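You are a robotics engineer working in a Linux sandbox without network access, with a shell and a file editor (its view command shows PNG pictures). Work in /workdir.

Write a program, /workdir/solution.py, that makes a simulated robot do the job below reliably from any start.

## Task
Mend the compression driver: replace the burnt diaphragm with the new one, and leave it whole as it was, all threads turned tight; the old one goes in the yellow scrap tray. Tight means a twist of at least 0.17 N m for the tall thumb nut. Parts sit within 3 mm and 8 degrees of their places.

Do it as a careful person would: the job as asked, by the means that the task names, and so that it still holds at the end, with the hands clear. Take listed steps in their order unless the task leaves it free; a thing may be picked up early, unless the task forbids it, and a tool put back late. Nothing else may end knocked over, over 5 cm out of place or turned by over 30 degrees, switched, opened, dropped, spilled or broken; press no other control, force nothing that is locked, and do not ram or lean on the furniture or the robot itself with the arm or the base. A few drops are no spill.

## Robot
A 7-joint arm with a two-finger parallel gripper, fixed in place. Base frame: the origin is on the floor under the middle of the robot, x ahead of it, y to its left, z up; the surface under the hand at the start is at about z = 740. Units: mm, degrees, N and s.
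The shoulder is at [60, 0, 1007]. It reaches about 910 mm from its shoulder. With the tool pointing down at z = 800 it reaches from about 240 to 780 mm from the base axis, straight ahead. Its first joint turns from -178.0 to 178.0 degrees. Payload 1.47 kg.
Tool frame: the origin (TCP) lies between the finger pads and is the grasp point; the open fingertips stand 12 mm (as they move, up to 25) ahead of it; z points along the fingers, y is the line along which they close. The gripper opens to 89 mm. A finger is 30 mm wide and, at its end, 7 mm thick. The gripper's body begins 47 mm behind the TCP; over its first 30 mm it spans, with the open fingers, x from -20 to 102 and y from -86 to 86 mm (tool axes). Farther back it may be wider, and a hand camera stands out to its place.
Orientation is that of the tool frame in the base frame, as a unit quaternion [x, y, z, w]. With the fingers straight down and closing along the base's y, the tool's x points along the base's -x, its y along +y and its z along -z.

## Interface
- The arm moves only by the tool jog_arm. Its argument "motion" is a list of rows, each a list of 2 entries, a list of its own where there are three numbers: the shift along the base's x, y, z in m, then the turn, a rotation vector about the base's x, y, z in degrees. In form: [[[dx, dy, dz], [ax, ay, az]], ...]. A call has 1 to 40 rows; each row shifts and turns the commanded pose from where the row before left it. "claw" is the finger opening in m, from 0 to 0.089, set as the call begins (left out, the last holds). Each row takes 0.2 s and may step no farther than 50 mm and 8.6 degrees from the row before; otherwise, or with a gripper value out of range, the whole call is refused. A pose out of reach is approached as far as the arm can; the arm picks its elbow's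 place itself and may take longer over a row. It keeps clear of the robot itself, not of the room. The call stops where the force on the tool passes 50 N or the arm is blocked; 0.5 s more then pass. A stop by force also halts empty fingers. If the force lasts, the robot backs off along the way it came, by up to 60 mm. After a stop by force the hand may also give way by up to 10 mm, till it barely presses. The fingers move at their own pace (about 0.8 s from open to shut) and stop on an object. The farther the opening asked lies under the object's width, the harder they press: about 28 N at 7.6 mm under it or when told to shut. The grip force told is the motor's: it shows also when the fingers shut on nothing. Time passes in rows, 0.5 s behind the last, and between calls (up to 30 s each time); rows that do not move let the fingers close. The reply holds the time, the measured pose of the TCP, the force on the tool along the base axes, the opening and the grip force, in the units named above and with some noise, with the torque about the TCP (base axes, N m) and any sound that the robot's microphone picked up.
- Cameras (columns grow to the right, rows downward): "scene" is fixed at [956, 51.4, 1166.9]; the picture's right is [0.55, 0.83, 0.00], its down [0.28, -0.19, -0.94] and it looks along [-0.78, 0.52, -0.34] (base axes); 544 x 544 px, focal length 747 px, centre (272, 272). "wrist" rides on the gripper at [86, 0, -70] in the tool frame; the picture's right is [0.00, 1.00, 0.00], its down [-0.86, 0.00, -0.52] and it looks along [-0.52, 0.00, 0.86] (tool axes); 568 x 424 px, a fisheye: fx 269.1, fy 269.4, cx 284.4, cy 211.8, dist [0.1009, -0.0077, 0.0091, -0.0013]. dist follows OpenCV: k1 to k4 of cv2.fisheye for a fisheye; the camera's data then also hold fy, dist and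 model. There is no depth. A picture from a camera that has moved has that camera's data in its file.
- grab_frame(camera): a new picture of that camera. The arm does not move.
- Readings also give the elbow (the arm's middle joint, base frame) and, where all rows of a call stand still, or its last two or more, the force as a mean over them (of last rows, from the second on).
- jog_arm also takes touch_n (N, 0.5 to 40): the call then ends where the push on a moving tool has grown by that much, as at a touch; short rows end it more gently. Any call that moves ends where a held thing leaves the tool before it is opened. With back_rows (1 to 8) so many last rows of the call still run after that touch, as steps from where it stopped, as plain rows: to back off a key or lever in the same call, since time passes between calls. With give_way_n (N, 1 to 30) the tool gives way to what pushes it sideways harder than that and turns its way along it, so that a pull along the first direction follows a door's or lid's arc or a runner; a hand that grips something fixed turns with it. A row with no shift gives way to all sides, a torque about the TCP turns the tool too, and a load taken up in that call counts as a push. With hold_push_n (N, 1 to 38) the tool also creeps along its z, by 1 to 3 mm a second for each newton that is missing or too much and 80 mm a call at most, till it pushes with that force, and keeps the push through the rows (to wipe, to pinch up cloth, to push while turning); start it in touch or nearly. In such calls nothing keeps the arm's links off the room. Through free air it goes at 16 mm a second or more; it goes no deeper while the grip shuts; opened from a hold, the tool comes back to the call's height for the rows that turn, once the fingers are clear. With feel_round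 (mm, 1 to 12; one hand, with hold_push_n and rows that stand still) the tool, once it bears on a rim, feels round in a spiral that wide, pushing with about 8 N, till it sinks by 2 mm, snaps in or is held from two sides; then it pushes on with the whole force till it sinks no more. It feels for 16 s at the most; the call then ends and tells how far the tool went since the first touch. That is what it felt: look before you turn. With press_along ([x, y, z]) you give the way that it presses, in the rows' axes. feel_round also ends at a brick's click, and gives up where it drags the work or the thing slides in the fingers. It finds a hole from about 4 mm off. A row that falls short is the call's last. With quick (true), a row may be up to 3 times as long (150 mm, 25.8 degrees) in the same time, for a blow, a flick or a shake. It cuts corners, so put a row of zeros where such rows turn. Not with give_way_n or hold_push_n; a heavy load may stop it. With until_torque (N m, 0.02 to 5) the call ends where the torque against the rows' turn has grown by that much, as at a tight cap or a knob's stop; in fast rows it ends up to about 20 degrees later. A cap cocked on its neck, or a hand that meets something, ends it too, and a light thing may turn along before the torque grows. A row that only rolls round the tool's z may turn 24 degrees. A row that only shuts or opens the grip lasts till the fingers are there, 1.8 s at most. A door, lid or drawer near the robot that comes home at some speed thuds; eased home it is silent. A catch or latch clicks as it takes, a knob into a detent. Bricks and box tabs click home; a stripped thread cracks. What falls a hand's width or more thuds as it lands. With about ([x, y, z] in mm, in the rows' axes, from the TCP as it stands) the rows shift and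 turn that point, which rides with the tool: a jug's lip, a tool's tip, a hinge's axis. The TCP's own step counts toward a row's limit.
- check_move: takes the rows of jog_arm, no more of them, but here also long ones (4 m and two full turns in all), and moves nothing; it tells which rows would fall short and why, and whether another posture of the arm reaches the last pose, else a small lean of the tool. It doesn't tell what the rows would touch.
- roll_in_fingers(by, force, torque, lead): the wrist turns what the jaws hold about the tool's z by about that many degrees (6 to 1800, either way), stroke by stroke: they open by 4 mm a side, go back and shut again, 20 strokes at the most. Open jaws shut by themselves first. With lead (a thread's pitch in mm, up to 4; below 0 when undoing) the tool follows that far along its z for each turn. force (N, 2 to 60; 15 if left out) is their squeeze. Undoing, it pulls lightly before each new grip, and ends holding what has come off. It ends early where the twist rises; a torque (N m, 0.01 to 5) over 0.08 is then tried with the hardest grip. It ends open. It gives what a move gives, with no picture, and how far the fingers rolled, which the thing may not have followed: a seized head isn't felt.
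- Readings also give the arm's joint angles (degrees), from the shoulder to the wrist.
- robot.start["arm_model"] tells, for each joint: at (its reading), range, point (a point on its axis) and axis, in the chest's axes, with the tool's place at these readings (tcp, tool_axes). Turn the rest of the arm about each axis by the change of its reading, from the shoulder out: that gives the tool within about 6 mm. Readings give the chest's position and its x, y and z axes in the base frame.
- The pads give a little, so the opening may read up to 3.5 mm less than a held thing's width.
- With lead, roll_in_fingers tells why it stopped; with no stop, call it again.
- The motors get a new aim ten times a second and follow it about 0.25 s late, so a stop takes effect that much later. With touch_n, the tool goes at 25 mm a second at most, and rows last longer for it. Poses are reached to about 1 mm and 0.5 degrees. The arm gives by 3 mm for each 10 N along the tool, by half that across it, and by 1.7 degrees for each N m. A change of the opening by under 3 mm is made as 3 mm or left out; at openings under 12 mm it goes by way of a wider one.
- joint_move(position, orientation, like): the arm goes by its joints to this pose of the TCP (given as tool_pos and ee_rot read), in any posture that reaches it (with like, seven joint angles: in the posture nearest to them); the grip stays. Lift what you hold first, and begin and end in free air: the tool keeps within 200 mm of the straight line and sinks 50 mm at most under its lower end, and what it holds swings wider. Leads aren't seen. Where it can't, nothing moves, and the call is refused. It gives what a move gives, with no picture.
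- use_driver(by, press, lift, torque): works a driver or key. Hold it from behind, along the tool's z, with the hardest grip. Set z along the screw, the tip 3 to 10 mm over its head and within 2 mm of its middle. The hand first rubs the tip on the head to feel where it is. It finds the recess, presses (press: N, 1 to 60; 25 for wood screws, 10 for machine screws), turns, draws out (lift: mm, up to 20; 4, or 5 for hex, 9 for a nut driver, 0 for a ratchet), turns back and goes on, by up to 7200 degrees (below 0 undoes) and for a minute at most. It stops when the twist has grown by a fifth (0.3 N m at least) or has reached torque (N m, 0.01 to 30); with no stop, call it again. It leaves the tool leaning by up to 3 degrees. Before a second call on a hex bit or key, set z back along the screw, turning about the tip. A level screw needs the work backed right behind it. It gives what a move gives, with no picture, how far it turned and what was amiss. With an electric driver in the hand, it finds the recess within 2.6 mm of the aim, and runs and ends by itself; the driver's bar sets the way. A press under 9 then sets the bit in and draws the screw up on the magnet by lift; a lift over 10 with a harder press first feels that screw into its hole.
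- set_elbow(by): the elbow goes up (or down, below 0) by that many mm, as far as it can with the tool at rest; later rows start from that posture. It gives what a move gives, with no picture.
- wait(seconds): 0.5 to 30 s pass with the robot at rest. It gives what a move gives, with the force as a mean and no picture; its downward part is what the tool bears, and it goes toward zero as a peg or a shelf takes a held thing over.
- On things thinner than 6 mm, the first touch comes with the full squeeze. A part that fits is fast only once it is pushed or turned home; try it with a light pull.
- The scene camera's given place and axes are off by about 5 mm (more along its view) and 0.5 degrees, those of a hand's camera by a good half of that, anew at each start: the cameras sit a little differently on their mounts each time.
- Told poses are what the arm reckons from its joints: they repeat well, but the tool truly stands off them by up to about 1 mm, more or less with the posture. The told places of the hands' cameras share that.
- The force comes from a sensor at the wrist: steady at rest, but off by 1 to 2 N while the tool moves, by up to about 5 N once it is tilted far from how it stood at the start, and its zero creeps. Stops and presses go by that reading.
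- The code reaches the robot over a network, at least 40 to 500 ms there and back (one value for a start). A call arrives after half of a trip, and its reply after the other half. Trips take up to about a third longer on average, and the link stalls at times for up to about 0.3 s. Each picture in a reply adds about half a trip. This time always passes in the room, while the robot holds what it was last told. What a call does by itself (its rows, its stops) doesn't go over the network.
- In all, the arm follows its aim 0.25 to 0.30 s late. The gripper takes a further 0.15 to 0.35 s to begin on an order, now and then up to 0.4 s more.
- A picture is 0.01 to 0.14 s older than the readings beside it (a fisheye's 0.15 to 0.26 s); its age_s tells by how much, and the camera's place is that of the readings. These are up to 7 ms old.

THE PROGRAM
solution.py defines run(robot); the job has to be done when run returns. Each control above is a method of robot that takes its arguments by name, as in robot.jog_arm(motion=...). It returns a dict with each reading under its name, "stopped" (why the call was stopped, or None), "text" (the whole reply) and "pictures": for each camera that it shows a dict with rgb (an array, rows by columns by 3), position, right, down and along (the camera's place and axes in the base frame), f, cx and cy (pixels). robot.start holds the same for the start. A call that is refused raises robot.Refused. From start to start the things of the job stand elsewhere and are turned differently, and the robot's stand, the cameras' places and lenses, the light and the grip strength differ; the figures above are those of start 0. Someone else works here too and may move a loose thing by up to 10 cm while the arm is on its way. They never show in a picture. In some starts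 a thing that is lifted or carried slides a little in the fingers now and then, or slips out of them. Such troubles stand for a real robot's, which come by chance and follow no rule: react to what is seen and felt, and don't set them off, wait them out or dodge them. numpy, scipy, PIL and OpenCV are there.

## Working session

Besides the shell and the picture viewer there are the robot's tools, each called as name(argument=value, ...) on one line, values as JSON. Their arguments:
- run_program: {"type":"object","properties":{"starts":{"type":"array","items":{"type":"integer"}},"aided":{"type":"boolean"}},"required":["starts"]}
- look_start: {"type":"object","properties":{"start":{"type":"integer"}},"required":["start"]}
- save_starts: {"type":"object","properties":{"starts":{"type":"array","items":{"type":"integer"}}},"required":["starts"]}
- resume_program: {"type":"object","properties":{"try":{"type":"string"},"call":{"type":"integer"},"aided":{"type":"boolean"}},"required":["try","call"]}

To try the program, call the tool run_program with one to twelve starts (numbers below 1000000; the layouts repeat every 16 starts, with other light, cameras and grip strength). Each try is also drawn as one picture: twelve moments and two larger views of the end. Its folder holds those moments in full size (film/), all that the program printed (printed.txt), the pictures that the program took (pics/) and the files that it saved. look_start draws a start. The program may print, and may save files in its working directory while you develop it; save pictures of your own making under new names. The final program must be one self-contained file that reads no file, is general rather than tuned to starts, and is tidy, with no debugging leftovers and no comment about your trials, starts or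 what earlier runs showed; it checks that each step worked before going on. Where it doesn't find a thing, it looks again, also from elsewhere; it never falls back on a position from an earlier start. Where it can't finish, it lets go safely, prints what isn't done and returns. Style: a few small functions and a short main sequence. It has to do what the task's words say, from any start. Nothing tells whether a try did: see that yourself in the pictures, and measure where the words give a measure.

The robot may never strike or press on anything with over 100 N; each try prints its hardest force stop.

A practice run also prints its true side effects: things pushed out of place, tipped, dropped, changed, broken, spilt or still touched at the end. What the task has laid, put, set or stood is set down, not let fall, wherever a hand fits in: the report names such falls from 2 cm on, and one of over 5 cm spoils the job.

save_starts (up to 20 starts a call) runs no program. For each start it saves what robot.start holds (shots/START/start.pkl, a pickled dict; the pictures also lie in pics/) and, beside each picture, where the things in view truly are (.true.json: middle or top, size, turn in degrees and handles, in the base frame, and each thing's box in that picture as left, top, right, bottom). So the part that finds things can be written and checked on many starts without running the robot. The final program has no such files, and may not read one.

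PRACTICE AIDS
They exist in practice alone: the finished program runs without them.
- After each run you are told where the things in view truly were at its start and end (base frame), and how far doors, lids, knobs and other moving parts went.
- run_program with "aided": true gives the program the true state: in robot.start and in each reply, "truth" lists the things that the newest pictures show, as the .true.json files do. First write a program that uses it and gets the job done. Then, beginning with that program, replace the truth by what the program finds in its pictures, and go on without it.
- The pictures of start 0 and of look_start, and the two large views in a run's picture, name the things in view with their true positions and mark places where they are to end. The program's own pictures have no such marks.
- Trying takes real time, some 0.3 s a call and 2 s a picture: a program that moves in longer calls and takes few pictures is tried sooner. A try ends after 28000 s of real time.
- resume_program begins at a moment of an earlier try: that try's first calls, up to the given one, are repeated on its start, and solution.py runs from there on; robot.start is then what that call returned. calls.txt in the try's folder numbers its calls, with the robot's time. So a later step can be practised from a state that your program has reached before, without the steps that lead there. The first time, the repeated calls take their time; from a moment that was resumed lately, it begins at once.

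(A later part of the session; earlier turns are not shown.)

```bash
cd /workdir && ls && wc -l src/*.py && cat src/1_head.py src/2_view.py
```

```text
__pycache__
dev
pics
runs
shots
solution.py
src
src_019
start0
  112 src/1_head.py
  266 src/2_view.py
  116 src/3_arm.py
  302 src/4_room.py
  278 src/5_parts.py
  143 src/6_nuts.py
   36 src/7_fallen.py
   40 src/9_main.py
 1293 total
"""Mends the compression driver: nuts and cover off, diaphragm changed, cover and nuts back on."""
import copy
import math
import re
from collections import namedtuple
from contextlib import suppress

import cv2
import numpy as np
from scipy.optimize import least_squares, minimize
from scipy.spatial.transform import Rotation

BENCH = 740.0                     # nominal height of the bench top
SHOULDER = np.array([60.0, 0.0])
UP = np.array([0.0, 0.0, 1.0])
ORIGIN = np.zeros(6)


class Trouble(Exception):
    """A step did not work and could not be put right."""


class Slipped(Exception):
    """The held part has left the fingers."""


# ---------------------------------------------------------------- geometry

def wrap(angle, period=360.0):
    return (angle + period / 2) % period - period / 2


def heading(v):
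    return math.degrees(math.atan2(v[1], v[0]))


def polar(radius, angle, z=0.0):
    a = np.radians(angle)
    return np.stack(np.broadcast_arrays(radius * np.cos(a), radius * np.sin(a), z), -1)


def spin(yaw):
    return Rotation.from_euler("z", yaw, degrees=True).as_matrix()


def turn(rotvec):
    return Rotation.from_rotvec(rotvec, degrees=True).as_matrix()


def at(p, z):
    return np.array([p[0], p[1], z], float)


def lattice(*axes):
    return np.stack(np.meshgrid(*axes, indexing="ij"), -1).reshape(-1, len(axes))


def ramp(x, low, high):
    return np.clip((x - low) / (high - low), 0, 1)


def fingertip(gap):
    """How far the fingertips stand ahead of the TCP at this opening."""
    return float(np.interp(gap, [0, 25, 34, 55, 70, 89], [24.3, 25.0, 24.5, 22.1, 18.7, 12.0]))


def frame(pose):
    """Axes of a pose: x, y, z, lean about x and y, heading."""
    return turn([pose[3], pose[4], 0]) @ spin(pose[5])


def upright(p, z, yaw):
    return np.array([p[0], p[1], z, 0, 0, yaw], float)


def leaning(p, lean, way, yaw):
    """A pose whose top leans by an angle toward a heading."""
    return np.r_[p[:3], polar(lean, way + 90)[:2], yaw]


def placed(pose, points):
    return pose[:3] + points @ frame(pose).T


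def pose_of(origin, axes, near):
    """The pose with these axes, its heading counted on from near."""
    up = axes[:, 2]
    lean = np.cross(UP, up) * math.degrees(math.acos(min(up[2], 1))) / max(np.hypot(*up[:2]), 1e-9)
    return np.r_[origin, lean[:2], near + wrap(heading(turn(-lean) @ axes[:, 0]) - near)]


def carried(pose, start, end):
    """Where a pose gets to when it rides along with another from start to end."""
    change = frame(end) @ frame(start).T
    return pose_of(end[:3] + change @ (pose[:3] - start[:3]), change @ frame(pose), pose[5] + end[5] - start[5])


def raised(pose, by):
    return pose + np.r_[by * UP, 0, 0, 0]


def apart(p, q):
    return np.linalg.norm(np.subtract(p[..., :2], q[..., :2]), axis=-1)


def tilt(pose):
    return math.hypot(pose[3], pose[4])


def bearing(p):
    return heading(np.asarray(p)[:2] - SHOULDER)


# ---------------------------------------------------------------- pictures

def pick(image, pixels):
    """The image's values at any array of pixel positions; zero outside."""
    flat = pixels.reshape(-1, 2).astype(np.float32)
    flat = np.pad(flat, ((0, 256 - len(flat) % 256), (0, 0))).reshape(-1, 256, 2)
    values = cv2.remap(image, flat, None, cv2.INTER_LINEAR).reshape(-1, *image.shape[2:])
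    return values[:pixels[..., 0].size].reshape(pixels.shape[:-1] + image.shape[2:])


class View:
    """A wrist picture with its camera model and colour maps."""

    def __init__(self, picture, tool_pos, tool_axes, gap, mount):
        self.picture, self.tool_pos, self.tool_axes = picture, tool_pos, tool_axes
        self.told_axes = Rotation.from_matrix(np.array([picture[k] for k in ("right", "down", "along")]).T).as_matrix()
        self.rgb = picture["rgb"].astype(np.float32)
        log = np.log(cv2.GaussianBlur(self.rgb, (0, 0), 0.7) + 8)
        self.tint = np.dstack([log[..., 0] - log[..., 1], log[..., 2] - log[..., 1], log[..., 1]])
        self.mount(mount)
        self.free = np.ones(self.rgb.shape[:2], np.float32)
        self.free[int(0.8 * len(self.free)):] = 0
        for side in (-1, 1):
            pad = lattice([-16.5, 16.5], [gap / 2 - 1, gap / 2 + 10], [fingertip(gap) + 1.5, -20])
            link = lattice([-20, 20], [gap / 2 + 2, gap / 2 + 22], [fingertip(gap) - 28, -47])
            for part in (pad, link):
                self.hide(tool_pos + part * [1, side, 1] @ tool_axes.T)

    def mount(self, error):
        """Applies the camera's mounting error: a shift and a turn in tool axes."""
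        self.origin = self.picture["position"] + self.tool_axes @ error[:3]
        self.axes = turn(self.tool_axes @ error[3:]) @ self.told_axes

    def project(self, points):
        q, c = (points - self.origin) @ self.axes, self.picture
        side = np.hypot(q[..., 0], q[..., 1]) + 1e-9
        angle = np.minimum(np.arctan2(side, q[..., 2]), 1.5)
        scale = angle * np.polyval([*c["dist"][::-1], 1], angle ** 2) / side
        return np.stack([c["cx"] + c["f"] * scale * q[..., 0], c["cy"] + c["fy"] * scale * q[..., 1]], -1) - 0.5

    def read(self, image, points):
        return pick(image, self.project(points))

    def hide(self, points):
        """Leaves out the pixels that a convex body covers."""
        cv2.fillConvexPoly(self.free, cv2.convexHull(self.project(points).astype(np.int32)), 0)

    def without(self, bodies):
        """The same view with these convex bodies left out."""
        view = copy.copy(self)
        view.free = self.free.copy()
        for body in bodies:
            view.hide(body)
        return view

    def matte(self):
        """The same view with highlights flattened and colours deepened, for the outline of bright metal."""
        view, log = copy.copy(self), np.log(cv2.GaussianBlur(self.rgb, (0, 0), 0.7) + 8)
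        light = log.mean(2, keepdims=True)
        view.rgb = np.exp(3 * (log - light) + np.minimum(light, np.median(light[self.free > 0]) - 0.5))
        return view

    def warm_pixels(self):
        """Tints of the pixels most likely to show the bench's wood."""
        pixels = self.tint[self.free > 0]
        pixels = pixels[pixels[:, 2] > np.median(pixels[:, 2]) - 0.5]
        warmth = pixels[:, 0] - pixels[:, 1]
        low, high = np.percentile(warmth, [60, 88])
        return pixels[(warmth > low) & (warmth < high)]

    def paint(self, wood):
        """Makes a soft map of each thing's colour, judged against the tint of the bench."""
        u, v, light = np.moveaxis(self.tint - wood, 2, 0)
        like_wood = (np.hypot(u, v) < 0.06) & (self.free > 0)
        light = light - np.median(light[like_wood] if like_wood.any() else light)
        maps = {
            "blue": ramp(v - u, 0.28, 0.42) * ramp(v, 0.12, 0.22) * ramp(light, 0.3, 0.1),
            "green": ramp(-u, 0.12, 0.2) * ramp(v + 0.5 * u, 0.06, -0.02),
            "red": ramp(u, 0.08, 0.2) * ramp(v + 0.5 * u, -0.02, 0.08),
            "yellow": ramp(-v, 0.18, 0.32) * ramp(light, -0.3, 0.0) * ramp(u + 0.4 * v, 0.08, 0.0),
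            "white": ramp(light, 0.1, 0.28) * ramp(np.hypot(u + 0.09, v - 0.11), 0.16, 0.09),
            "wood": ramp(np.hypot(u, v), 0.11, 0.06) * ramp(light, -0.9, -0.6),
            "brown": ramp(light, -0.25, -0.55) * ramp(u + 0.5 * v, -0.01, 0.04),
            "grey": ramp(np.hypot(u + 0.11, v - 0.08), 0.1, 0.06) * ramp(light, -0.9, -0.6),
            "black": ramp(light, -0.15, -0.5) * ramp(np.hypot(u + 0.11, v - 0.16), 0.17, 0.1),
        }
        self.maps = {name: image.astype(np.float32) for name, image in maps.items()}


# ---------------------------------------------------------------- rough search

def kind(name):
    return name.rstrip(" 1234")


def disc(inner, outer):
    return lambda x, y: (np.hypot(x, y) >= inner) & (np.hypot(x, y) <= outer)


def slab(length, width):
    return lambda x, y: (abs(x) <= length / 2) & (abs(y) <= width / 2)


# colour, height over the bench, where the colour is, its blurred border, its surroundings, turns to try
LOOKS = {
    "driver": ("grey", 50, disc(32, 55), disc(0, 64), disc(0, 80), [0]),
    "cover": ("blue", 16, disc(0, 50), disc(0, 66), disc(0, 85), [0]),
    "new diaphragm": ("red", 10, disc(19, 26), disc(13, 33), disc(0, 42), [0]),
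    "burnt diaphragm": ("brown", 10, disc(0, 26), disc(0, 33), disc(0, 42), [0]),
    "nut": ("black", 40, disc(4, 11), disc(0, 17), disc(0, 25), [0]),
    "stand": ("green", 10, disc(5, 19), disc(0, 24), disc(0, 30), [0]),
    "plate": ("green", 8, slab(97, 97), slab(104, 104), slab(125, 125), range(0, 90, 5)),
    "tray": ("yellow", 26, slab(124, 104), slab(140, 120), slab(165, 145), range(0, 180, 6)),
}


def mosaic(views, colour, near, z, span, cell):
    """A colour's map on a level plane: the plane's points, the map, and where nothing saw it."""
    steps = np.arange(-span, span + 0.1, cell)
    ground = lattice(near[0] + steps, near[1] + steps, [z]).reshape(len(steps), -1, 3)
    total, weight = 0, 1e-9
    for view in views:
        pixels = view.project(ground)
        sharpness = (300 / np.linalg.norm(ground - view.origin, axis=-1)) ** 4 * pick(view.free, pixels)
        total, weight = total + sharpness * pick(view.maps[colour], pixels), weight + sharpness
    return ground, (total / weight).astype(np.float32), (weight < 0.01).astype(np.float32)


def spots(name, views, near, levels, span):
    """Rough poses, with how well they match, of a thing that stands on one of these levels within span of a point."""
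    colour, height, inside, border, around, yaws = LOOKS[kind(name)]
    cell = float(np.clip(span / 100, 1, 4))
    steps, found = cell * np.arange(-int(110 / cell), int(110 / cell) + 1), []
    for level in levels:
        ground, seen, unseen = mosaic(views, colour, near, level + height, span + 110, cell)
        for yaw in yaws:
            x, y, _ = np.moveaxis((lattice(steps, steps, [0]) @ spin(yaw)).reshape(len(steps), -1, 3), 2, 0)
            full, empty = inside(x, y), around(x, y) & ~border(x, y)
            match = cv2.filter2D(seen, -1, full / full.sum() - 1.5 * empty / empty.sum()) - cv2.filter2D(unseen, -1, 0.3 * empty / empty.sum())
            peaks = (match > 0.2) & (match == cv2.dilate(match, np.ones((9, 9)))) & (apart(ground, near) <= span)
            found += [(score, upright(p, level, yaw)) for score, p in zip(match[peaks], ground[peaks])]
    return sorted(found, key=lambda sighting: -sighting[0])


def spot(name, views, near, level, span):
    """The rough pose of a thing that shows clearly, or None."""
    return next((pose for score, pose in spots(name, views, near, [level], span) if score > 0.45), None)


def sheet(across, up):
    """Points of the leaflet's leaning sheet, from the middle of its foot line."""
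    return np.stack(np.broadcast_arrays(across, up * 0.5, up * 0.866), -1)


def find_leaflet(views, near):
    """The pose of the leaflet's foot line, from where its white margins lie, or None."""
    across, up = np.linspace(-195, 195, 14), np.linspace(15, 290, 9)
    whites = [cv2.morphologyEx(cv2.blur(v.maps["white"] * v.free, (3, 3)), cv2.MORPH_CLOSE, np.ones((5, 5))) for v in views]

    def whiteness(poses, inset):
        q = np.vstack([sheet(across, inset), sheet(across, 305 - inset), sheet(210 - inset, up), sheet(inset - 210, up)])
        points = (upright([0, 0], BENCH, 0)[:3] + poses[:, None] * [1, 1, 0] + q[:, 2:] * UP
                  + polar(q[:, 0], poses[:, 2:]) + polar(q[:, 1], poses[:, 2:] + 90))
        return sum(view.read(white, points).mean(1) for view, white in zip(views, whites))

    def contrast(poses, width):
        return whiteness(poses, width) - whiteness(poses, -width)

    steps = np.arange(-400, 401, 25.0)
    poses = lattice(near[0] + steps, near[1] + steps, np.arange(-60, 61, 10.0))
    poses[:, 2] += np.degrees(np.arctan2(poses[:, 1], poses[:, 0] - SHOULDER[0])) - 90
    rough = np.concatenate([contrast(part, 18) for part in np.array_split(poses, 8)])
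    fits = []
    for pose in poses[np.argsort(-rough)[:4]]:
        for width in (12, 4):
            simplex = pose + np.vstack([np.zeros(3), np.diag([width, width, width / 3])])
            fit = minimize(lambda x: -contrast(x[None], width)[0], pose, method="Nelder-Mead",
                           options={"initial_simplex": simplex, "xatol": 0.5, "fatol": 0.005})
            pose = fit.x
        fits.append((-fit.fun, upright(pose, BENCH, pose[2])))
    score, pose = max(fits, key=lambda fit: fit[0])
    return pose if score > 0.3 else None


# ---------------------------------------------------------------- exact poses from edges

# Which part of an outline shows: the half near the eye, the far half from above or from beneath, all, or a cylinder's side.
NEAR, FAR, BENEATH, WHOLE, FLANK = 1, -1, -2, 0, 2


def rim(middle, radius, half=WHOLE):
    """Rows of point, outward direction and half along a level circle."""
    outward = polar(1, np.linspace(0, 360, int(np.clip(4 * radius, 16, 90)), endpoint=False))
    return np.c_[middle + radius * outward, outward, np.full(len(outward), half)]


def square(middle, size, half=WHOLE):
    """The same along a level square."""
    count = int(np.clip(size / 2, 3, 20))
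    side = lattice([size / 2], np.linspace(-0.35, 0.35, count) * size, [0])
    return np.vstack([np.c_[middle + side @ spin(a).T, np.tile(polar(1, a), (count, 1)), np.full(count, half)] for a in range(0, 360, 90)])


def flanks(bottom, top, radius):
    """Rows along the two sides of an upright cylinder, which turn with the eye."""
    return np.array([[x, 0, z, 0, 0, 0, FLANK] for x in (-radius, radius) for z in np.arange(bottom, top, 0.7)])


def match_edges(view, model, pose, reach):
    """For each model point in sight, the nearest strong edge across the outline."""
    eye = (view.origin - pose[:3]) @ frame(pose)
    facing, hidden = np.sum(model[:, 3:6] * (eye - model[:, :3]), 1), np.where(model[:, 2] < eye[2], BENEATH, FAR)
    model = model[(facing * model[:, 6] >= 0) & (model[:, 6] != hidden)]
    flank = model[:, 6:] == FLANK
    points = np.where(flank, model[:, :3] @ spin(heading(eye) + 90).T, model[:, :3])
    pixels = view.project(placed(pose, points))
    along = view.project(placed(pose, points + 0.1 * np.where(flank, UP, np.cross(UP, model[:, 3:6])))) - pixels
    along /= np.linalg.norm(along, axis=1, keepdims=True)
    normals, steps = along[:, ::-1] * [1, -1], np.arange(-reach - 1, reach + 1.01, 0.5)
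    lines = pixels[:, None] + steps[:, None] * normals[:, None]
    profile = np.sqrt(sum(pick(view.rgb, lines + s * along[:, None]) for s in (-0.8, 0, 0.8)) / 3 + 4)
    slope = np.linalg.norm(profile[:, 2:] - profile[:, :-2], axis=2)
    peak = (slope[:, 1:-1] >= slope[:, 2:]) & (slope[:, 1:-1] >= slope[:, :-2])
    best = (slope[:, 1:-1] * peak * np.exp(-0.5 * (steps[2:-2] / reach) ** 2)).argmax(1)
    before, top, after = (slope[np.arange(len(best)), best + k] for k in range(3))
    shift = steps[best + 2] + 0.25 * (after - before) / np.maximum(2 * top - before - after, 1e-6) * peak.any(1)
    shown = pick(view.free, lines).min(1) > 0.9
    return [part[shown] for part in (points, normals, pixels + shift[:, None] * normals, ramp(top, 0.25, 1) * peak.any(1))]


def fit_part(views, model, start, spread, mount=None, reaches=(8, 5, 3, 2), facing=0.0):
    """Fits a part's pose to its edges, and the camera's mounting error if given; also tells the share that fits.

    The spread says how far the pose may lie from the start, in axes that face a given way.
    """
    spread = np.r_[spread, [] if mount is None else [3, 3, 0.01, 0.3, 0.3, 0.3]]
    axes = spin(facing)

    def unpack(x):
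        x = x * spread
        pose = start + np.r_[axes @ x[:3], axes @ x[3:6]]
        return pose if mount is None else np.r_[pose, mount + x[6:]]

    def misses(fit):
        for view in views if mount is not None else ():
            view.mount(fit[6:])
        return np.concatenate([np.sum((view.project(placed(fit, points)) - targets) * normals, 1)
                               for view, (points, normals, targets, _) in zip(views, matches)])

    def cost(x):
        miss = misses(unpack(x))
        return np.r_[np.sqrt(weights) * miss / (1 + (5 * miss / reach) ** 2) ** 0.4, x]

    x = np.zeros(len(spread))
    for reach in reaches:
        matches = [match_edges(view, model, unpack(x)[:6], reach) for view in views]
        weights = np.concatenate([match[3] for match in matches])
        x = least_squares(cost, x, x_scale=np.minimum(1 / spread, 1), max_nfev=20).x
    return unpack(x), float(np.sum((abs(misses(unpack(x))) < 0.8) & (weights > 0.2)) / max(len(weights), 20))


def best_turn(views, marks, pose, turns):
    """The pose, turned by the angle at which its marks lie on the strongest edges."""
    poses = [pose + [0, 0, 0, 0, 0, angle] for angle in turns]
    return max(poses, key=lambda pose: sum(match_edges(view, marks, pose, 1)[3].sum() for view in views))
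```

```bash
cd /workdir && cat src/3_arm.py src/4_room.py
```

```text
# ---------------------------------------------------------------- the arm

SQUEEZE = 12.0                    # the opening asked lies this far under a held thing's width
SHORT = "out of reach"


class Arm:
    """Moves the tool between poses; keeps the pose it was last told and the width of what it holds."""

    def __init__(self, robot):
        self.robot, self.aim, self.width = robot, np.zeros(6), None
        self.note(robot.start)
        self.aim[5] = bearing(self.pos) - self.joints[6]
        self.aim = self.pose()

    def note(self, reply):
        self.reply, self.joints = reply, reply["joint angles"]
        self.stopped = reply["stopped"] or (SHORT if SHORT in reply["text"] else None)
        self.pos, self.gap = np.array(reply["tool_pos"], float), reply["finger_gap"]
        self.axes = Rotation.from_quat(reply["ee_rot"]).as_matrix()
        self.force = np.array(reply.get("mean force", reply["ft_force"]), float)
        self.twist = reply["moment"][2]

    def pose(self):
        return pose_of(self.pos, self.axes * [1, -1, -1], self.aim[5])

    def go(self, *stations, step=35.0, roll=24.0, grip=None, rest=0, **options):
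        """Moves through the stations, after setting the grip; tells whether it got to the end."""
        poses = [self.aim] * (4 if grip is not None else 1)
        for station in stations:
            change = station - poses[-1]
            swing = abs(change[5]) / roll if not change[:5].any() else np.linalg.norm(change[3:]) / 7.2
            count = math.ceil(max(np.linalg.norm(change[:3]) / step, swing))
            poses += list(np.linspace(poses[-1], station, count + 1)[1:])
        poses += poses[-1:] * max(rest, 2 - len(poses))
        if grip is not None:
            options["claw"] = min(grip, 89) / 1000
        for first in range(0, len(poses) - 1, 40):
            part = poses[first:first + 41]
            rows = [[((b - a)[:3] / 1000).tolist(), Rotation.from_matrix(frame(b) @ frame(a).T).as_rotvec(degrees=True).round(5).tolist()]
                    for a, b in zip(part, part[1:])]
            self.note(self.robot.jog_arm(motion=rows, **options))
            self.aim = part[-1].copy()
            if self.stopped:
                self.resume(part)
            if self.width and (self.gap < self.width - 4 or "left the tool" in (self.stopped or "")):
                self.width = None
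                raise Slipped
            if self.stopped:
                return False
        return True

    def resume(self, poses):
        """Takes up the aim where a call was stopped on its way through the poses."""
        row = re.search(r"row (\d+)", self.reply["text"])
        self.aim = poses[min(int(row[1]), len(poses) - 1) if row else -1].copy()
        moved = (np.ptp(poses, axis=0) > 1e-6) | ("on the row's line" not in self.stopped)
        self.aim[moved] = self.pose()[moved]

    def shift(self, by, **options):
        return self.go(self.aim + np.r_[by, np.zeros(6 - len(by))], **options)

    def straighten(self):
        """Brings the elbow back up into the arm's plane, from which moves and turns let it wander."""
        if abs(self.joints[2]) > 30:
            self.note(self.robot.set_elbow(by=300))
        if abs(self.joints[2]) > 30:
            here, way = self.aim, bearing(self.aim)
            self.shift((20 if abs(self.joints[2]) < 80 else 150) * UP)
            like = [way, 0, 0, self.joints[3], 0, self.joints[5], way - here[5]]
            quaternion = Rotation.from_matrix(frame(here) * [1, -1, -1]).as_quat()
            with suppress(self.robot.Refused):
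                self.note(self.robot.joint_move(position=self.aim[:3].tolist(), orientation=quaternion.tolist(), like=like))
            self.go(here)

    def grasp(self, width):
        """Shuts the fingers on a thing of this width; tells whether it is between them."""
        self.go(grip=width - SQUEEZE, rest=2)
        self.width = self.gap if abs(self.gap - width) < 3.5 else None
        return self.width is not None

    def release(self, gap):
        self.width = None
        self.stand(grip=gap)

    def stand(self, grip=None):
        """Comes to rest in free air, where the aim must agree with the measured position."""
        self.go(grip=grip, rest=2)
        if np.linalg.norm(self.aim[:3] - self.pos) > 1.5:
            self.aim[:3] = self.pos

    def rest(self):
        """Stands still for a moment; tells the twist on the tool."""
        self.go()
        return self.twist

    def settle(self, target):
        """Brings the measured position close to the target's, in free air."""
        self.go(target, rest=2)
        for _ in range(2):
            if apart(target, self.pos) > 0.6:
                self.shift(0.7 * at(target[:3] - self.pos, 0), rest=2)

    def touch_down(self, lowest, push=3.0):
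        """Goes down slowly until the tool bears on something; tells whether it does."""
        return not self.shift((lowest - self.aim[2]) * UP, step=2.0, touch_n=push)

    def feel_round(self):
        self.go(rest=4, hold_push_n=6, feel_round=4, press_along=[0, 0, -1])
        self.aim = self.pose()

    def photograph(self, mount):
        self.stand()
        picture = self.robot.grab_frame(camera="wrist")["pictures"]["wrist"]
        return View(picture, self.pos, self.axes, self.gap, mount)


# ---------------------------------------------------------------- the things

STUDS = polar(46.65, [45, 135, 225, 315])         # in the driver's frame
PINS = polar(38.9, [45, 135, 225, 315])           # in the parking plate's frame
PLATE_TOP, TRAY_FLOOR, DRIVER_TOP, FLANGE_TOP, KNOB_TOP, NUT_TOP = 8.2, 4.0, 50.0, 58.0, 87.4, 100.0
NUTS = ["nut 1", "nut 2", "nut 3", "nut 4"]

NUT_HEAD = np.vstack([rim(41.9 * UP, 12.5, FAR), rim(29.6 * UP, 12.5, NEAR), rim(41.8 * UP, 2.6)])
CLOSED_DRIVER = np.vstack([NUT_HEAD + np.r_[stud + FLANGE_TOP * UP, 0, 0, 0, 0] for stud in STUDS]
                          + [rim(57.6 * UP, 57.2, FAR), rim(73.1 * UP, 33)])
PLATE = np.vstack([square(PLATE_TOP * UP, 100, FAR), square(0 * UP, 100, NEAR)]
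                  + [rim(screw, 3.7) for screw in lattice([-43, 43], [-43, 43], [PLATE_TOP])]
                  + [rim(pin + 20.2 * UP, 1.15, FAR) for pin in PINS])
LOCATING_PINS = np.vstack([rim(polar(22.6, angle, 56), 1.3) for angle in (90, 270)])

# Edges that show at any turn, edges that tell the turn, the turn after which it looks the same;
# the least tilt that pictures can tell; its radius and height; the TCP's height and the opening when it is held.
Part = namedtuple("Part", "outline marks period wobble radius top grip width")
DIAPHRAGM = Part(np.vstack([rim(8.9 * UP, 27.85, FAR), rim(9.3 * UP, 27.5, NEAR), rim(0.7 * UP, 27.7, NEAR), rim(9.9 * UP, 18, NEAR)]),
                 np.vstack([rim(polar(22.87, angle, 8.9), 2.1) for angle in (90, 270)]
                           + [square(polar(22.8, angle, 10), 6.2) for angle in (0, 180)]), 180, 2.5, 28, 10, 24.2, 55.3)
PARTS = {
    "new diaphragm": DIAPHRAGM,
    "burnt diaphragm": DIAPHRAGM,
    "cover": Part(np.vstack([rim(8.3 * UP, 56.8, FAR), rim(0 * UP, 56.8, NEAR), rim(22.9 * UP, 32.9), rim(36.3 * UP, 17.85)]),
                  np.vstack([rim(stud + 8.3 * UP, 3.8) for stud in STUDS]), 90, 1.5, 57, 23, 48.6, 36.0),
    "nut": Part(np.vstack([NUT_HEAD, rim(41.2 * UP, 11.8, NEAR), rim(0 * UP, 5.8, NEAR)]), None, None, 5, 12.5, 42, 55.0, 24.8),
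    "driver": Part(rim(DRIVER_TOP * UP, 58.4), np.vstack([rim(stud + 66.9 * UP, 1.5, FAR) for stud in STUDS]), 90, 9, 60, 50, None, None),
}


def edges(part):
    return part.outline if part.marks is None else np.vstack([part.outline, part.marks])


def posts_at(points, radius, top):
    return [[p[0], p[1], top, radius] for p in points]


# each thing as upright cylinders: x, y, top, radius
POSTS = {
    "driver": [[0, 0, DRIVER_TOP, 60]] + posts_at(STUDS, 2.5, 67),
    "cover": [[0, 0, 8.3, 57], [0, 0, 23, 33], [0, 0, 37.4, 18]],
    "new diaphragm": [[0, 0, 10, 28], [0, 0, 16, 14]],
    "burnt diaphragm": [[0, 0, 10, 28], [0, 0, 16, 14]],
    "nut": [[0, 0, 42, 12.5]],
    "stand": [[0, 0, 11, 22]],
    "plate": posts_at(lattice(*[np.linspace(-42, 42, 8)] * 2), 9, PLATE_TOP) + posts_at(PINS, 2, 20.2),
    "tray": posts_at(np.vstack([lattice([-63, 63], np.linspace(-53, 53, 16)), lattice(np.linspace(-63, 63, 18), [-53, 53])]), 4, 29),
}


def hand_points(gap):
    """Points on the outside of the hand, with z up from the TCP."""
    inner = gap / 2
    boxes = [([-15, 15], [inner, inner + 7], [-fingertip(gap)]), ([-17, 17], [inner, inner + 14], [13 - fingertip(gap), 15]),
             ([-12, 12], [inner, inner + 22], [20]), ([-10, 10], [inner, 53 + 0.4 * gap], [45, 65]), ([-28, 28], [0, 52], [47]),
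             ([-38, 38], [0, 54], [110, 170]), ([-58, -40], [0, 16], [82, 127]), ([75, 108], [0, 16], [66, 100]), ([-45, 45], [0, 45], [230, 290])]
    half = np.vstack([lattice(np.linspace(*x, 5), np.linspace(*y, 3), z) for x, y, z in boxes])
    return np.vstack([half, half * [1, -1, 1]])


# ---------------------------------------------------------------- the room

MARGIN = 10.0                                     # kept between the hand and the leaflet or wall
BERTH = 22.0                                      # kept from all things on the way


class Room:
    """What is known of the bench, and moves that keep clear of all that stands on it."""

    def __init__(self, arm):
        self.arm, self.mount, self.level = arm, np.zeros(6), BENCH
        self.wood, self.leaflet, self.overview = None, None, []
        self.inward, self.depth = None, None      # the way across the bench, and its front edge and the wall along that way
        self.places = {}                          # the pose of each thing that is not in the hand
        self.held, self.hold = None, None         # the part in the hand, and its pose there

    def load(self):
        return PARTS[kind(self.held)] if self.arm.width else None

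    def look(self):
        view = self.arm.photograph(self.mount)
        if self.wood is not None:
            self.prepare(view)
        return view

    def prepare(self, view):
        view.paint(self.wood)
        if self.leaflet is not None:
            across = np.linspace(-214, 214, 9)
            view.hide(placed(self.leaflet, np.vstack([sheet(*lattice(across, np.linspace(0, 310, 7)).T), lattice(across, [190], [0])])))

    def floor(self, p, but=None):
        """The height of what a part would stand on at a point."""
        posts = self.posts(but)
        return posts[(apart(posts, p) < posts[:, 3]) & (posts[:, 3] > 5), 2].max()

    def posts(self, but=None):
        """The bench and the things on it as rows of x, y, top and radius."""
        shapes = [(pose, np.array(POSTS[kind(name)], float)) for name, pose in self.places.items() if name != but]
        return np.vstack([[0, 0, self.level, 2000]] + [np.c_[placed(pose, shape[:, :3]), shape[:, 3]] for pose, shape in shapes])

    def body(self, gap):
        """Points on the hand at this opening, and on the part that it holds."""
        load = [placed(self.hold, self.load().outline[::3, :3])] if self.load() else []
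        return np.vstack([hand_points(gap)] + load)

    def clearance(self, poses, points):
        """How far these points of the hand stay from the leaflet and the wall at each pose."""
        points = np.array([placed(pose, points) for pose in poses])
        least = np.full(len(poses), 500.0)
        if self.leaflet is not None:
            x, y, z = np.moveaxis((points - self.leaflet[:3]) @ frame(self.leaflet), 2, 0)
            outside = np.stack([abs(x) - 210, np.max([0.5 * z - 0.866 * y, z - 265, y - 193], 0)])
            least = (np.linalg.norm(np.maximum(outside, 0), axis=0) + np.minimum(outside.max(0), 0)).min(1)
        if self.depth is not None:
            least = np.minimum(least, (self.depth[1] - points @ self.inward).min(1))
        return least

    def space(self, poses, points, above, but=None):
        """How far, sideways, these points of the hand stay from all that reaches up to them."""
        posts, least = self.posts(but), []
        for pose in poses:
            spots = placed(pose, points)
            spots = spots[spots[:, 2] < posts[:, 2].max() + above, None]
            least.append(np.where(spots[..., 2] < posts[:, 2] + above, apart(spots, posts) - posts[:, 3], 99).min(initial=99))
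        return np.array(least)

    def path(self, route, points):
        """Poses in short steps along a route, each high enough for these points to pass over all that is near."""
        legs = [np.linspace(a, b, 1 + math.ceil(max(apart(a, b) / 25, np.linalg.norm((b - a)[3:]) / 7, 1))) for a, b in zip(route, route[1:])]
        poses, posts = np.vstack([route[:1]] + [leg[1:] for leg in legs]), self.posts()
        lacks = [np.where(apart(spots, posts) < posts[:, 3] + BERTH, posts[:, 2] + BERTH - spots[..., 2], -999).max()
                 for spots in (placed(pose, points[points[:, 2] < 130])[:, None] for pose in poses)]
        steps = abs(np.arange(len(poses)) - np.arange(len(poses))[:, None])
        lowest = (poses[:, 2] + lacks - 20 * np.maximum(steps - 1, 0)).max(1)
        poses[:, 2] = lowest if self.load() else np.maximum(lowest, poses[:, 2])
        return poses

    def plan(self, start, goal, points):
        """The lowest and straightest path that is clear of the leaflet and the wall, with any load over the bench."""
        routes = [[start, goal], [start, np.r_[start[:3], goal[3:]], goal], [start, np.r_[goal[:3], start[3:]], goal]]
        for away in np.c_[np.outer([-40, -80, -130], self.inward), np.zeros((3, 3))]:
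            routes += [[start, (start + goal) / 2 + away, goal], [start, start + away, goal + away, goal]]
        for floor in (0, 120, 170, 240):
            for route in routes:
                poses = self.path(route, points)
                poses[:, 2] = np.maximum(poses[:, 2], self.level + floor)
                wrist = 175 - abs(poses[:, 5] - [bearing(pose) for pose in poses])
                inside = poses[:, :3] @ self.inward - self.depth[0] if self.load() else np.full(len(poses), 99)
                needs = ((self.clearance(poses, points), 25), (apart(poses, SHOULDER), 240), (wrist, 15), (inside, 70))
                if all(has.min() >= min(need, has[0] - 3, has[-1] - 3) for has, need in needs):
                    return poses
        return [np.r_[pose[:2], self.level + 360, pose[3:]] for pose in (start, goal)]

    def travel(self, goal, grip=None):
        """Goes over and round all that is in the way to the goal; tells whether the arm reaches it."""
        arm = self.arm
        for attempt in range(2):
            if attempt or not self.load():
                arm.straighten()
            if arm.go(*self.plan(arm.aim, goal, self.body(max(arm.gap, grip or 0))), goal, grip=grip):
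                if not self.load():
                    arm.straighten()
                return True
            if arm.stopped != SHORT:
                raise Trouble("the hand met something on its way")
        return False

    def look_round(self, p, *plan):
        """Pictures of a point, each from a height and a distance, at headings spread as widely as there is room."""
        arm, part, views = self.arm, self.load(), []
        gap = 70 if part is None else arm.gap
        points = self.body(gap)
        for k, (rise, ahead) in enumerate(plan):
            for extra in (0, 25, 50, 100, 200, 300):
                poses = np.array([upright(p - polar(ahead, yaw), p[2] + rise + extra, yaw) for yaw in bearing(p) + np.arange(-150, 151, 10.0)])
                free = (self.clearance(poses, points) > 1.5 * MARGIN) & (self.space(poses, points, 12) > 12) & (apart(poses, SHOULDER) > 210)
                if free.sum() >= 2 * len(plan):
                    break
            else:
                raise Trouble("the hand has no room to look")
            poses = poses[free]
            if not views:
                flip = abs(poses[0, 5] - arm.aim[5]) > abs(poses[-1, 5] - arm.aim[5])
            share = np.linspace(0.15, 0.85, len(plan))[::-1 if flip else 1][k]
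            choice = round(share * (len(poses) - 1)) if len(plan) > 1 else abs(poses[:, 5] - arm.aim[5]).argmin()
            self.travel(poses[choice], grip=gap if abs(arm.gap - gap) > 3 else None)
            views.append(self.look())
            if part is not None:
                views[-1].hide(placed(carried(self.hold, ORIGIN, arm.pose()), part.outline[:, :3] * [1.1, 1.1, 1]))
        return views

    def assemble(self, driver):
        """Notes where the parts of the closed driver are."""
        self.places.update({"driver": driver, "burnt diaphragm": raised(driver, DRIVER_TOP), "cover": raised(driver, DRIVER_TOP)})
        self.places.update({nut: upright(stud, driver[2] + FLANGE_TOP, 0) for nut, stud in zip(NUTS, placed(driver, STUDS))})


def overlook(room, direction):
    """Pictures from high up, all round a place near enough to the robot to be clear of any wall."""
    arm, height, radius = room.arm, BENCH + 330, 390
    side = math.copysign(1, arm.aim[5] - bearing(arm.aim))
    arc = np.linspace([np.linalg.norm(arm.aim[:2] - SHOULDER), bearing(arm.aim), arm.aim[5]], [radius, direction, direction + 135 * side], 5)
    arc[1:, 0] = np.minimum(arc[1:, 0], max(arc[0, 0] - 60, radius))
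    if not arm.go(*[upright(SHOULDER + polar(r, a)[:2], height, yaw) for r, a, yaw in arc], step=45):
        raise Trouble("the hand met something on its way")
    views = []
    for yaw in (135, 60, -60, -135):
        arm.go(upright(arm.aim, height, direction + side * yaw))
        views.append(room.look())
    return views


def survey(room):
    """Looks over the bench from above until the driver, plate, diaphragm and tray are all seen."""
    scene, views, found = room.arm.robot.start["pictures"]["scene"], [], {}
    wanted = {"cover": BENCH + DRIVER_TOP, "plate": BENCH, "new diaphragm": BENCH, "tray": BENCH}
    middle = scene["position"] + scene["along"] * (BENCH + 50 - scene["position"][2]) / scene["along"][2]
    room.arm.go(upright(room.arm.aim, BENCH + 330, room.arm.aim[5]), grip=89)
    for direction in bearing(middle) + np.array([0, 30, -30, 65, -65]):
        views += overlook(room, direction)
        near = at(SHOULDER + polar(500, direction)[:2], BENCH)
        if room.wood is None:
            room.wood = np.median(np.vstack([view.warm_pixels() for view in views]), 0)
        for view in views:
            view.paint(room.wood)
        room.leaflet = find_leaflet(views[-4:], near) if room.leaflet is None else room.leaflet
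        for view in views:
            room.prepare(view)
        for name, level in wanted.items():
            if found.get(name) is None:
                found[name] = spot(name, views, near, level, 650)
        missing = [name for name in wanted if found[name] is None]
        if room.leaflet is not None and not missing:
            break
    if missing:
        raise Trouble("did not find the " + " or the ".join(missing))
    room.places, room.overview = found, views
    room.assemble(upright(found["cover"], BENCH, 0))
    stand = spot("stand", views, found["plate"], BENCH, 300)
    if stand is not None:
        room.places["stand"] = stand
    room.places["plate"], _ = fit_part(views, PLATE, found["plate"], [10, 10, 0.01, 0.01, 0.01, 8])
    find_edges(room)


def find_edges(room):
    """Finds the bench's front edge and its back edge, behind which the wall stands."""
    middle = np.mean([pose[:3] for pose in room.places.values()], 0)
    ground, wood, _ = mosaic(room.overview, "wood", middle, BENCH, 450, 5)
    bench = ground[cv2.erode((wood > 0.5).astype(np.uint8), np.ones((3, 3))) > 0]
    back = room.leaflet[5] + 90 if room.leaflet is not None else bearing(middle)
    room.inward = polar(1, back + wrap(room.places["plate"][5] - back, 90))
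    behind_things = max(pose[:3] @ room.inward for pose in room.places.values()) + 60
    front, rear = np.percentile(bench @ room.inward, [1, 99.5])
    room.depth = front, max(rear + 10, behind_things)
    LOG("edges", room.inward, front, rear)


def calibrate(room):
    """Finds the closed driver exactly, and with it how the camera really sits on the hand."""
    arm, driver = room.arm, room.places["driver"]
    views = room.look_round(driver[:3] + NUT_TOP * UP, (45, 20), (55, 80), (100, 5), (45, 20))
    driver = spot("cover", views, driver, room.level + DRIVER_TOP, 150)
    if driver is None:
        raise Trouble("lost sight of the driver")
    tops = [placed(upright(driver, room.level + NUT_TOP, yaw), STUDS[:, None] + polar(8, np.arange(0, 360, 45))) for yaw in range(0, 90, 3)]
    yaw = 3 * np.argmax([sum(view.read(view.maps["black"], top).sum() for view in views) for top in tops])
    fit, share = fit_part(views, CLOSED_DRIVER, upright(driver, room.level, yaw), [10, 10, 10, 0.01, 0.01, 5], room.mount, (12, 8, 5, 3, 2))
    LOG("calib", driver, fit, share)
    if share < 0.45:
        raise Trouble("could not make out the driver's nuts")
    driver, room.mount = fit[:6], fit[6:]
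    poses = np.array([upright(driver, driver[2] + KNOB_TOP + 25, yaw) for yaw in driver[5] + np.arange(-360, 361, 90) if abs(yaw - bearing(driver)) < 150])
    knob = poses[np.argmax(np.minimum(room.clearance(poses, hand_points(0)), 30) - abs(poses[:, 5] - arm.aim[5]) / 50)]
    room.travel(raised(knob, 10), grip=0)
    if not arm.touch_down(knob[2] - 13):
        raise Trouble("did not feel the driver where it was seen")
    room.level = arm.pos[2] - fingertip(0) - KNOB_TOP
    room.mount[2] += driver[2] - room.level
    room.assemble(upright(driver, room.level, driver[5]))
    LOG("level", room.level, room.mount)
    arm.shift(35 * UP)


def find_plate(room):
    """Finds the plate with the four pins on which the nuts wait."""
    for rise in (60, 90, 50):
        plate = room.places["plate"]
        views = room.look_round(plate[:3] + PLATE_TOP * UP, (rise, 30), (rise + 10, 50), (rise, 30))
        rough = spot("plate", views, plate, room.level, 40)
        plate, share = fit_part(views, PLATE, plate if rough is None else rough, [5, 5, 0.3, 0.01, 0.01, 5])
        LOG("plate", plate, share)
        if share > 0.4:
            room.places["plate"] = plate
            find_edges(room)
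            return
    raise Trouble("could not make out the plate for the nuts")
```

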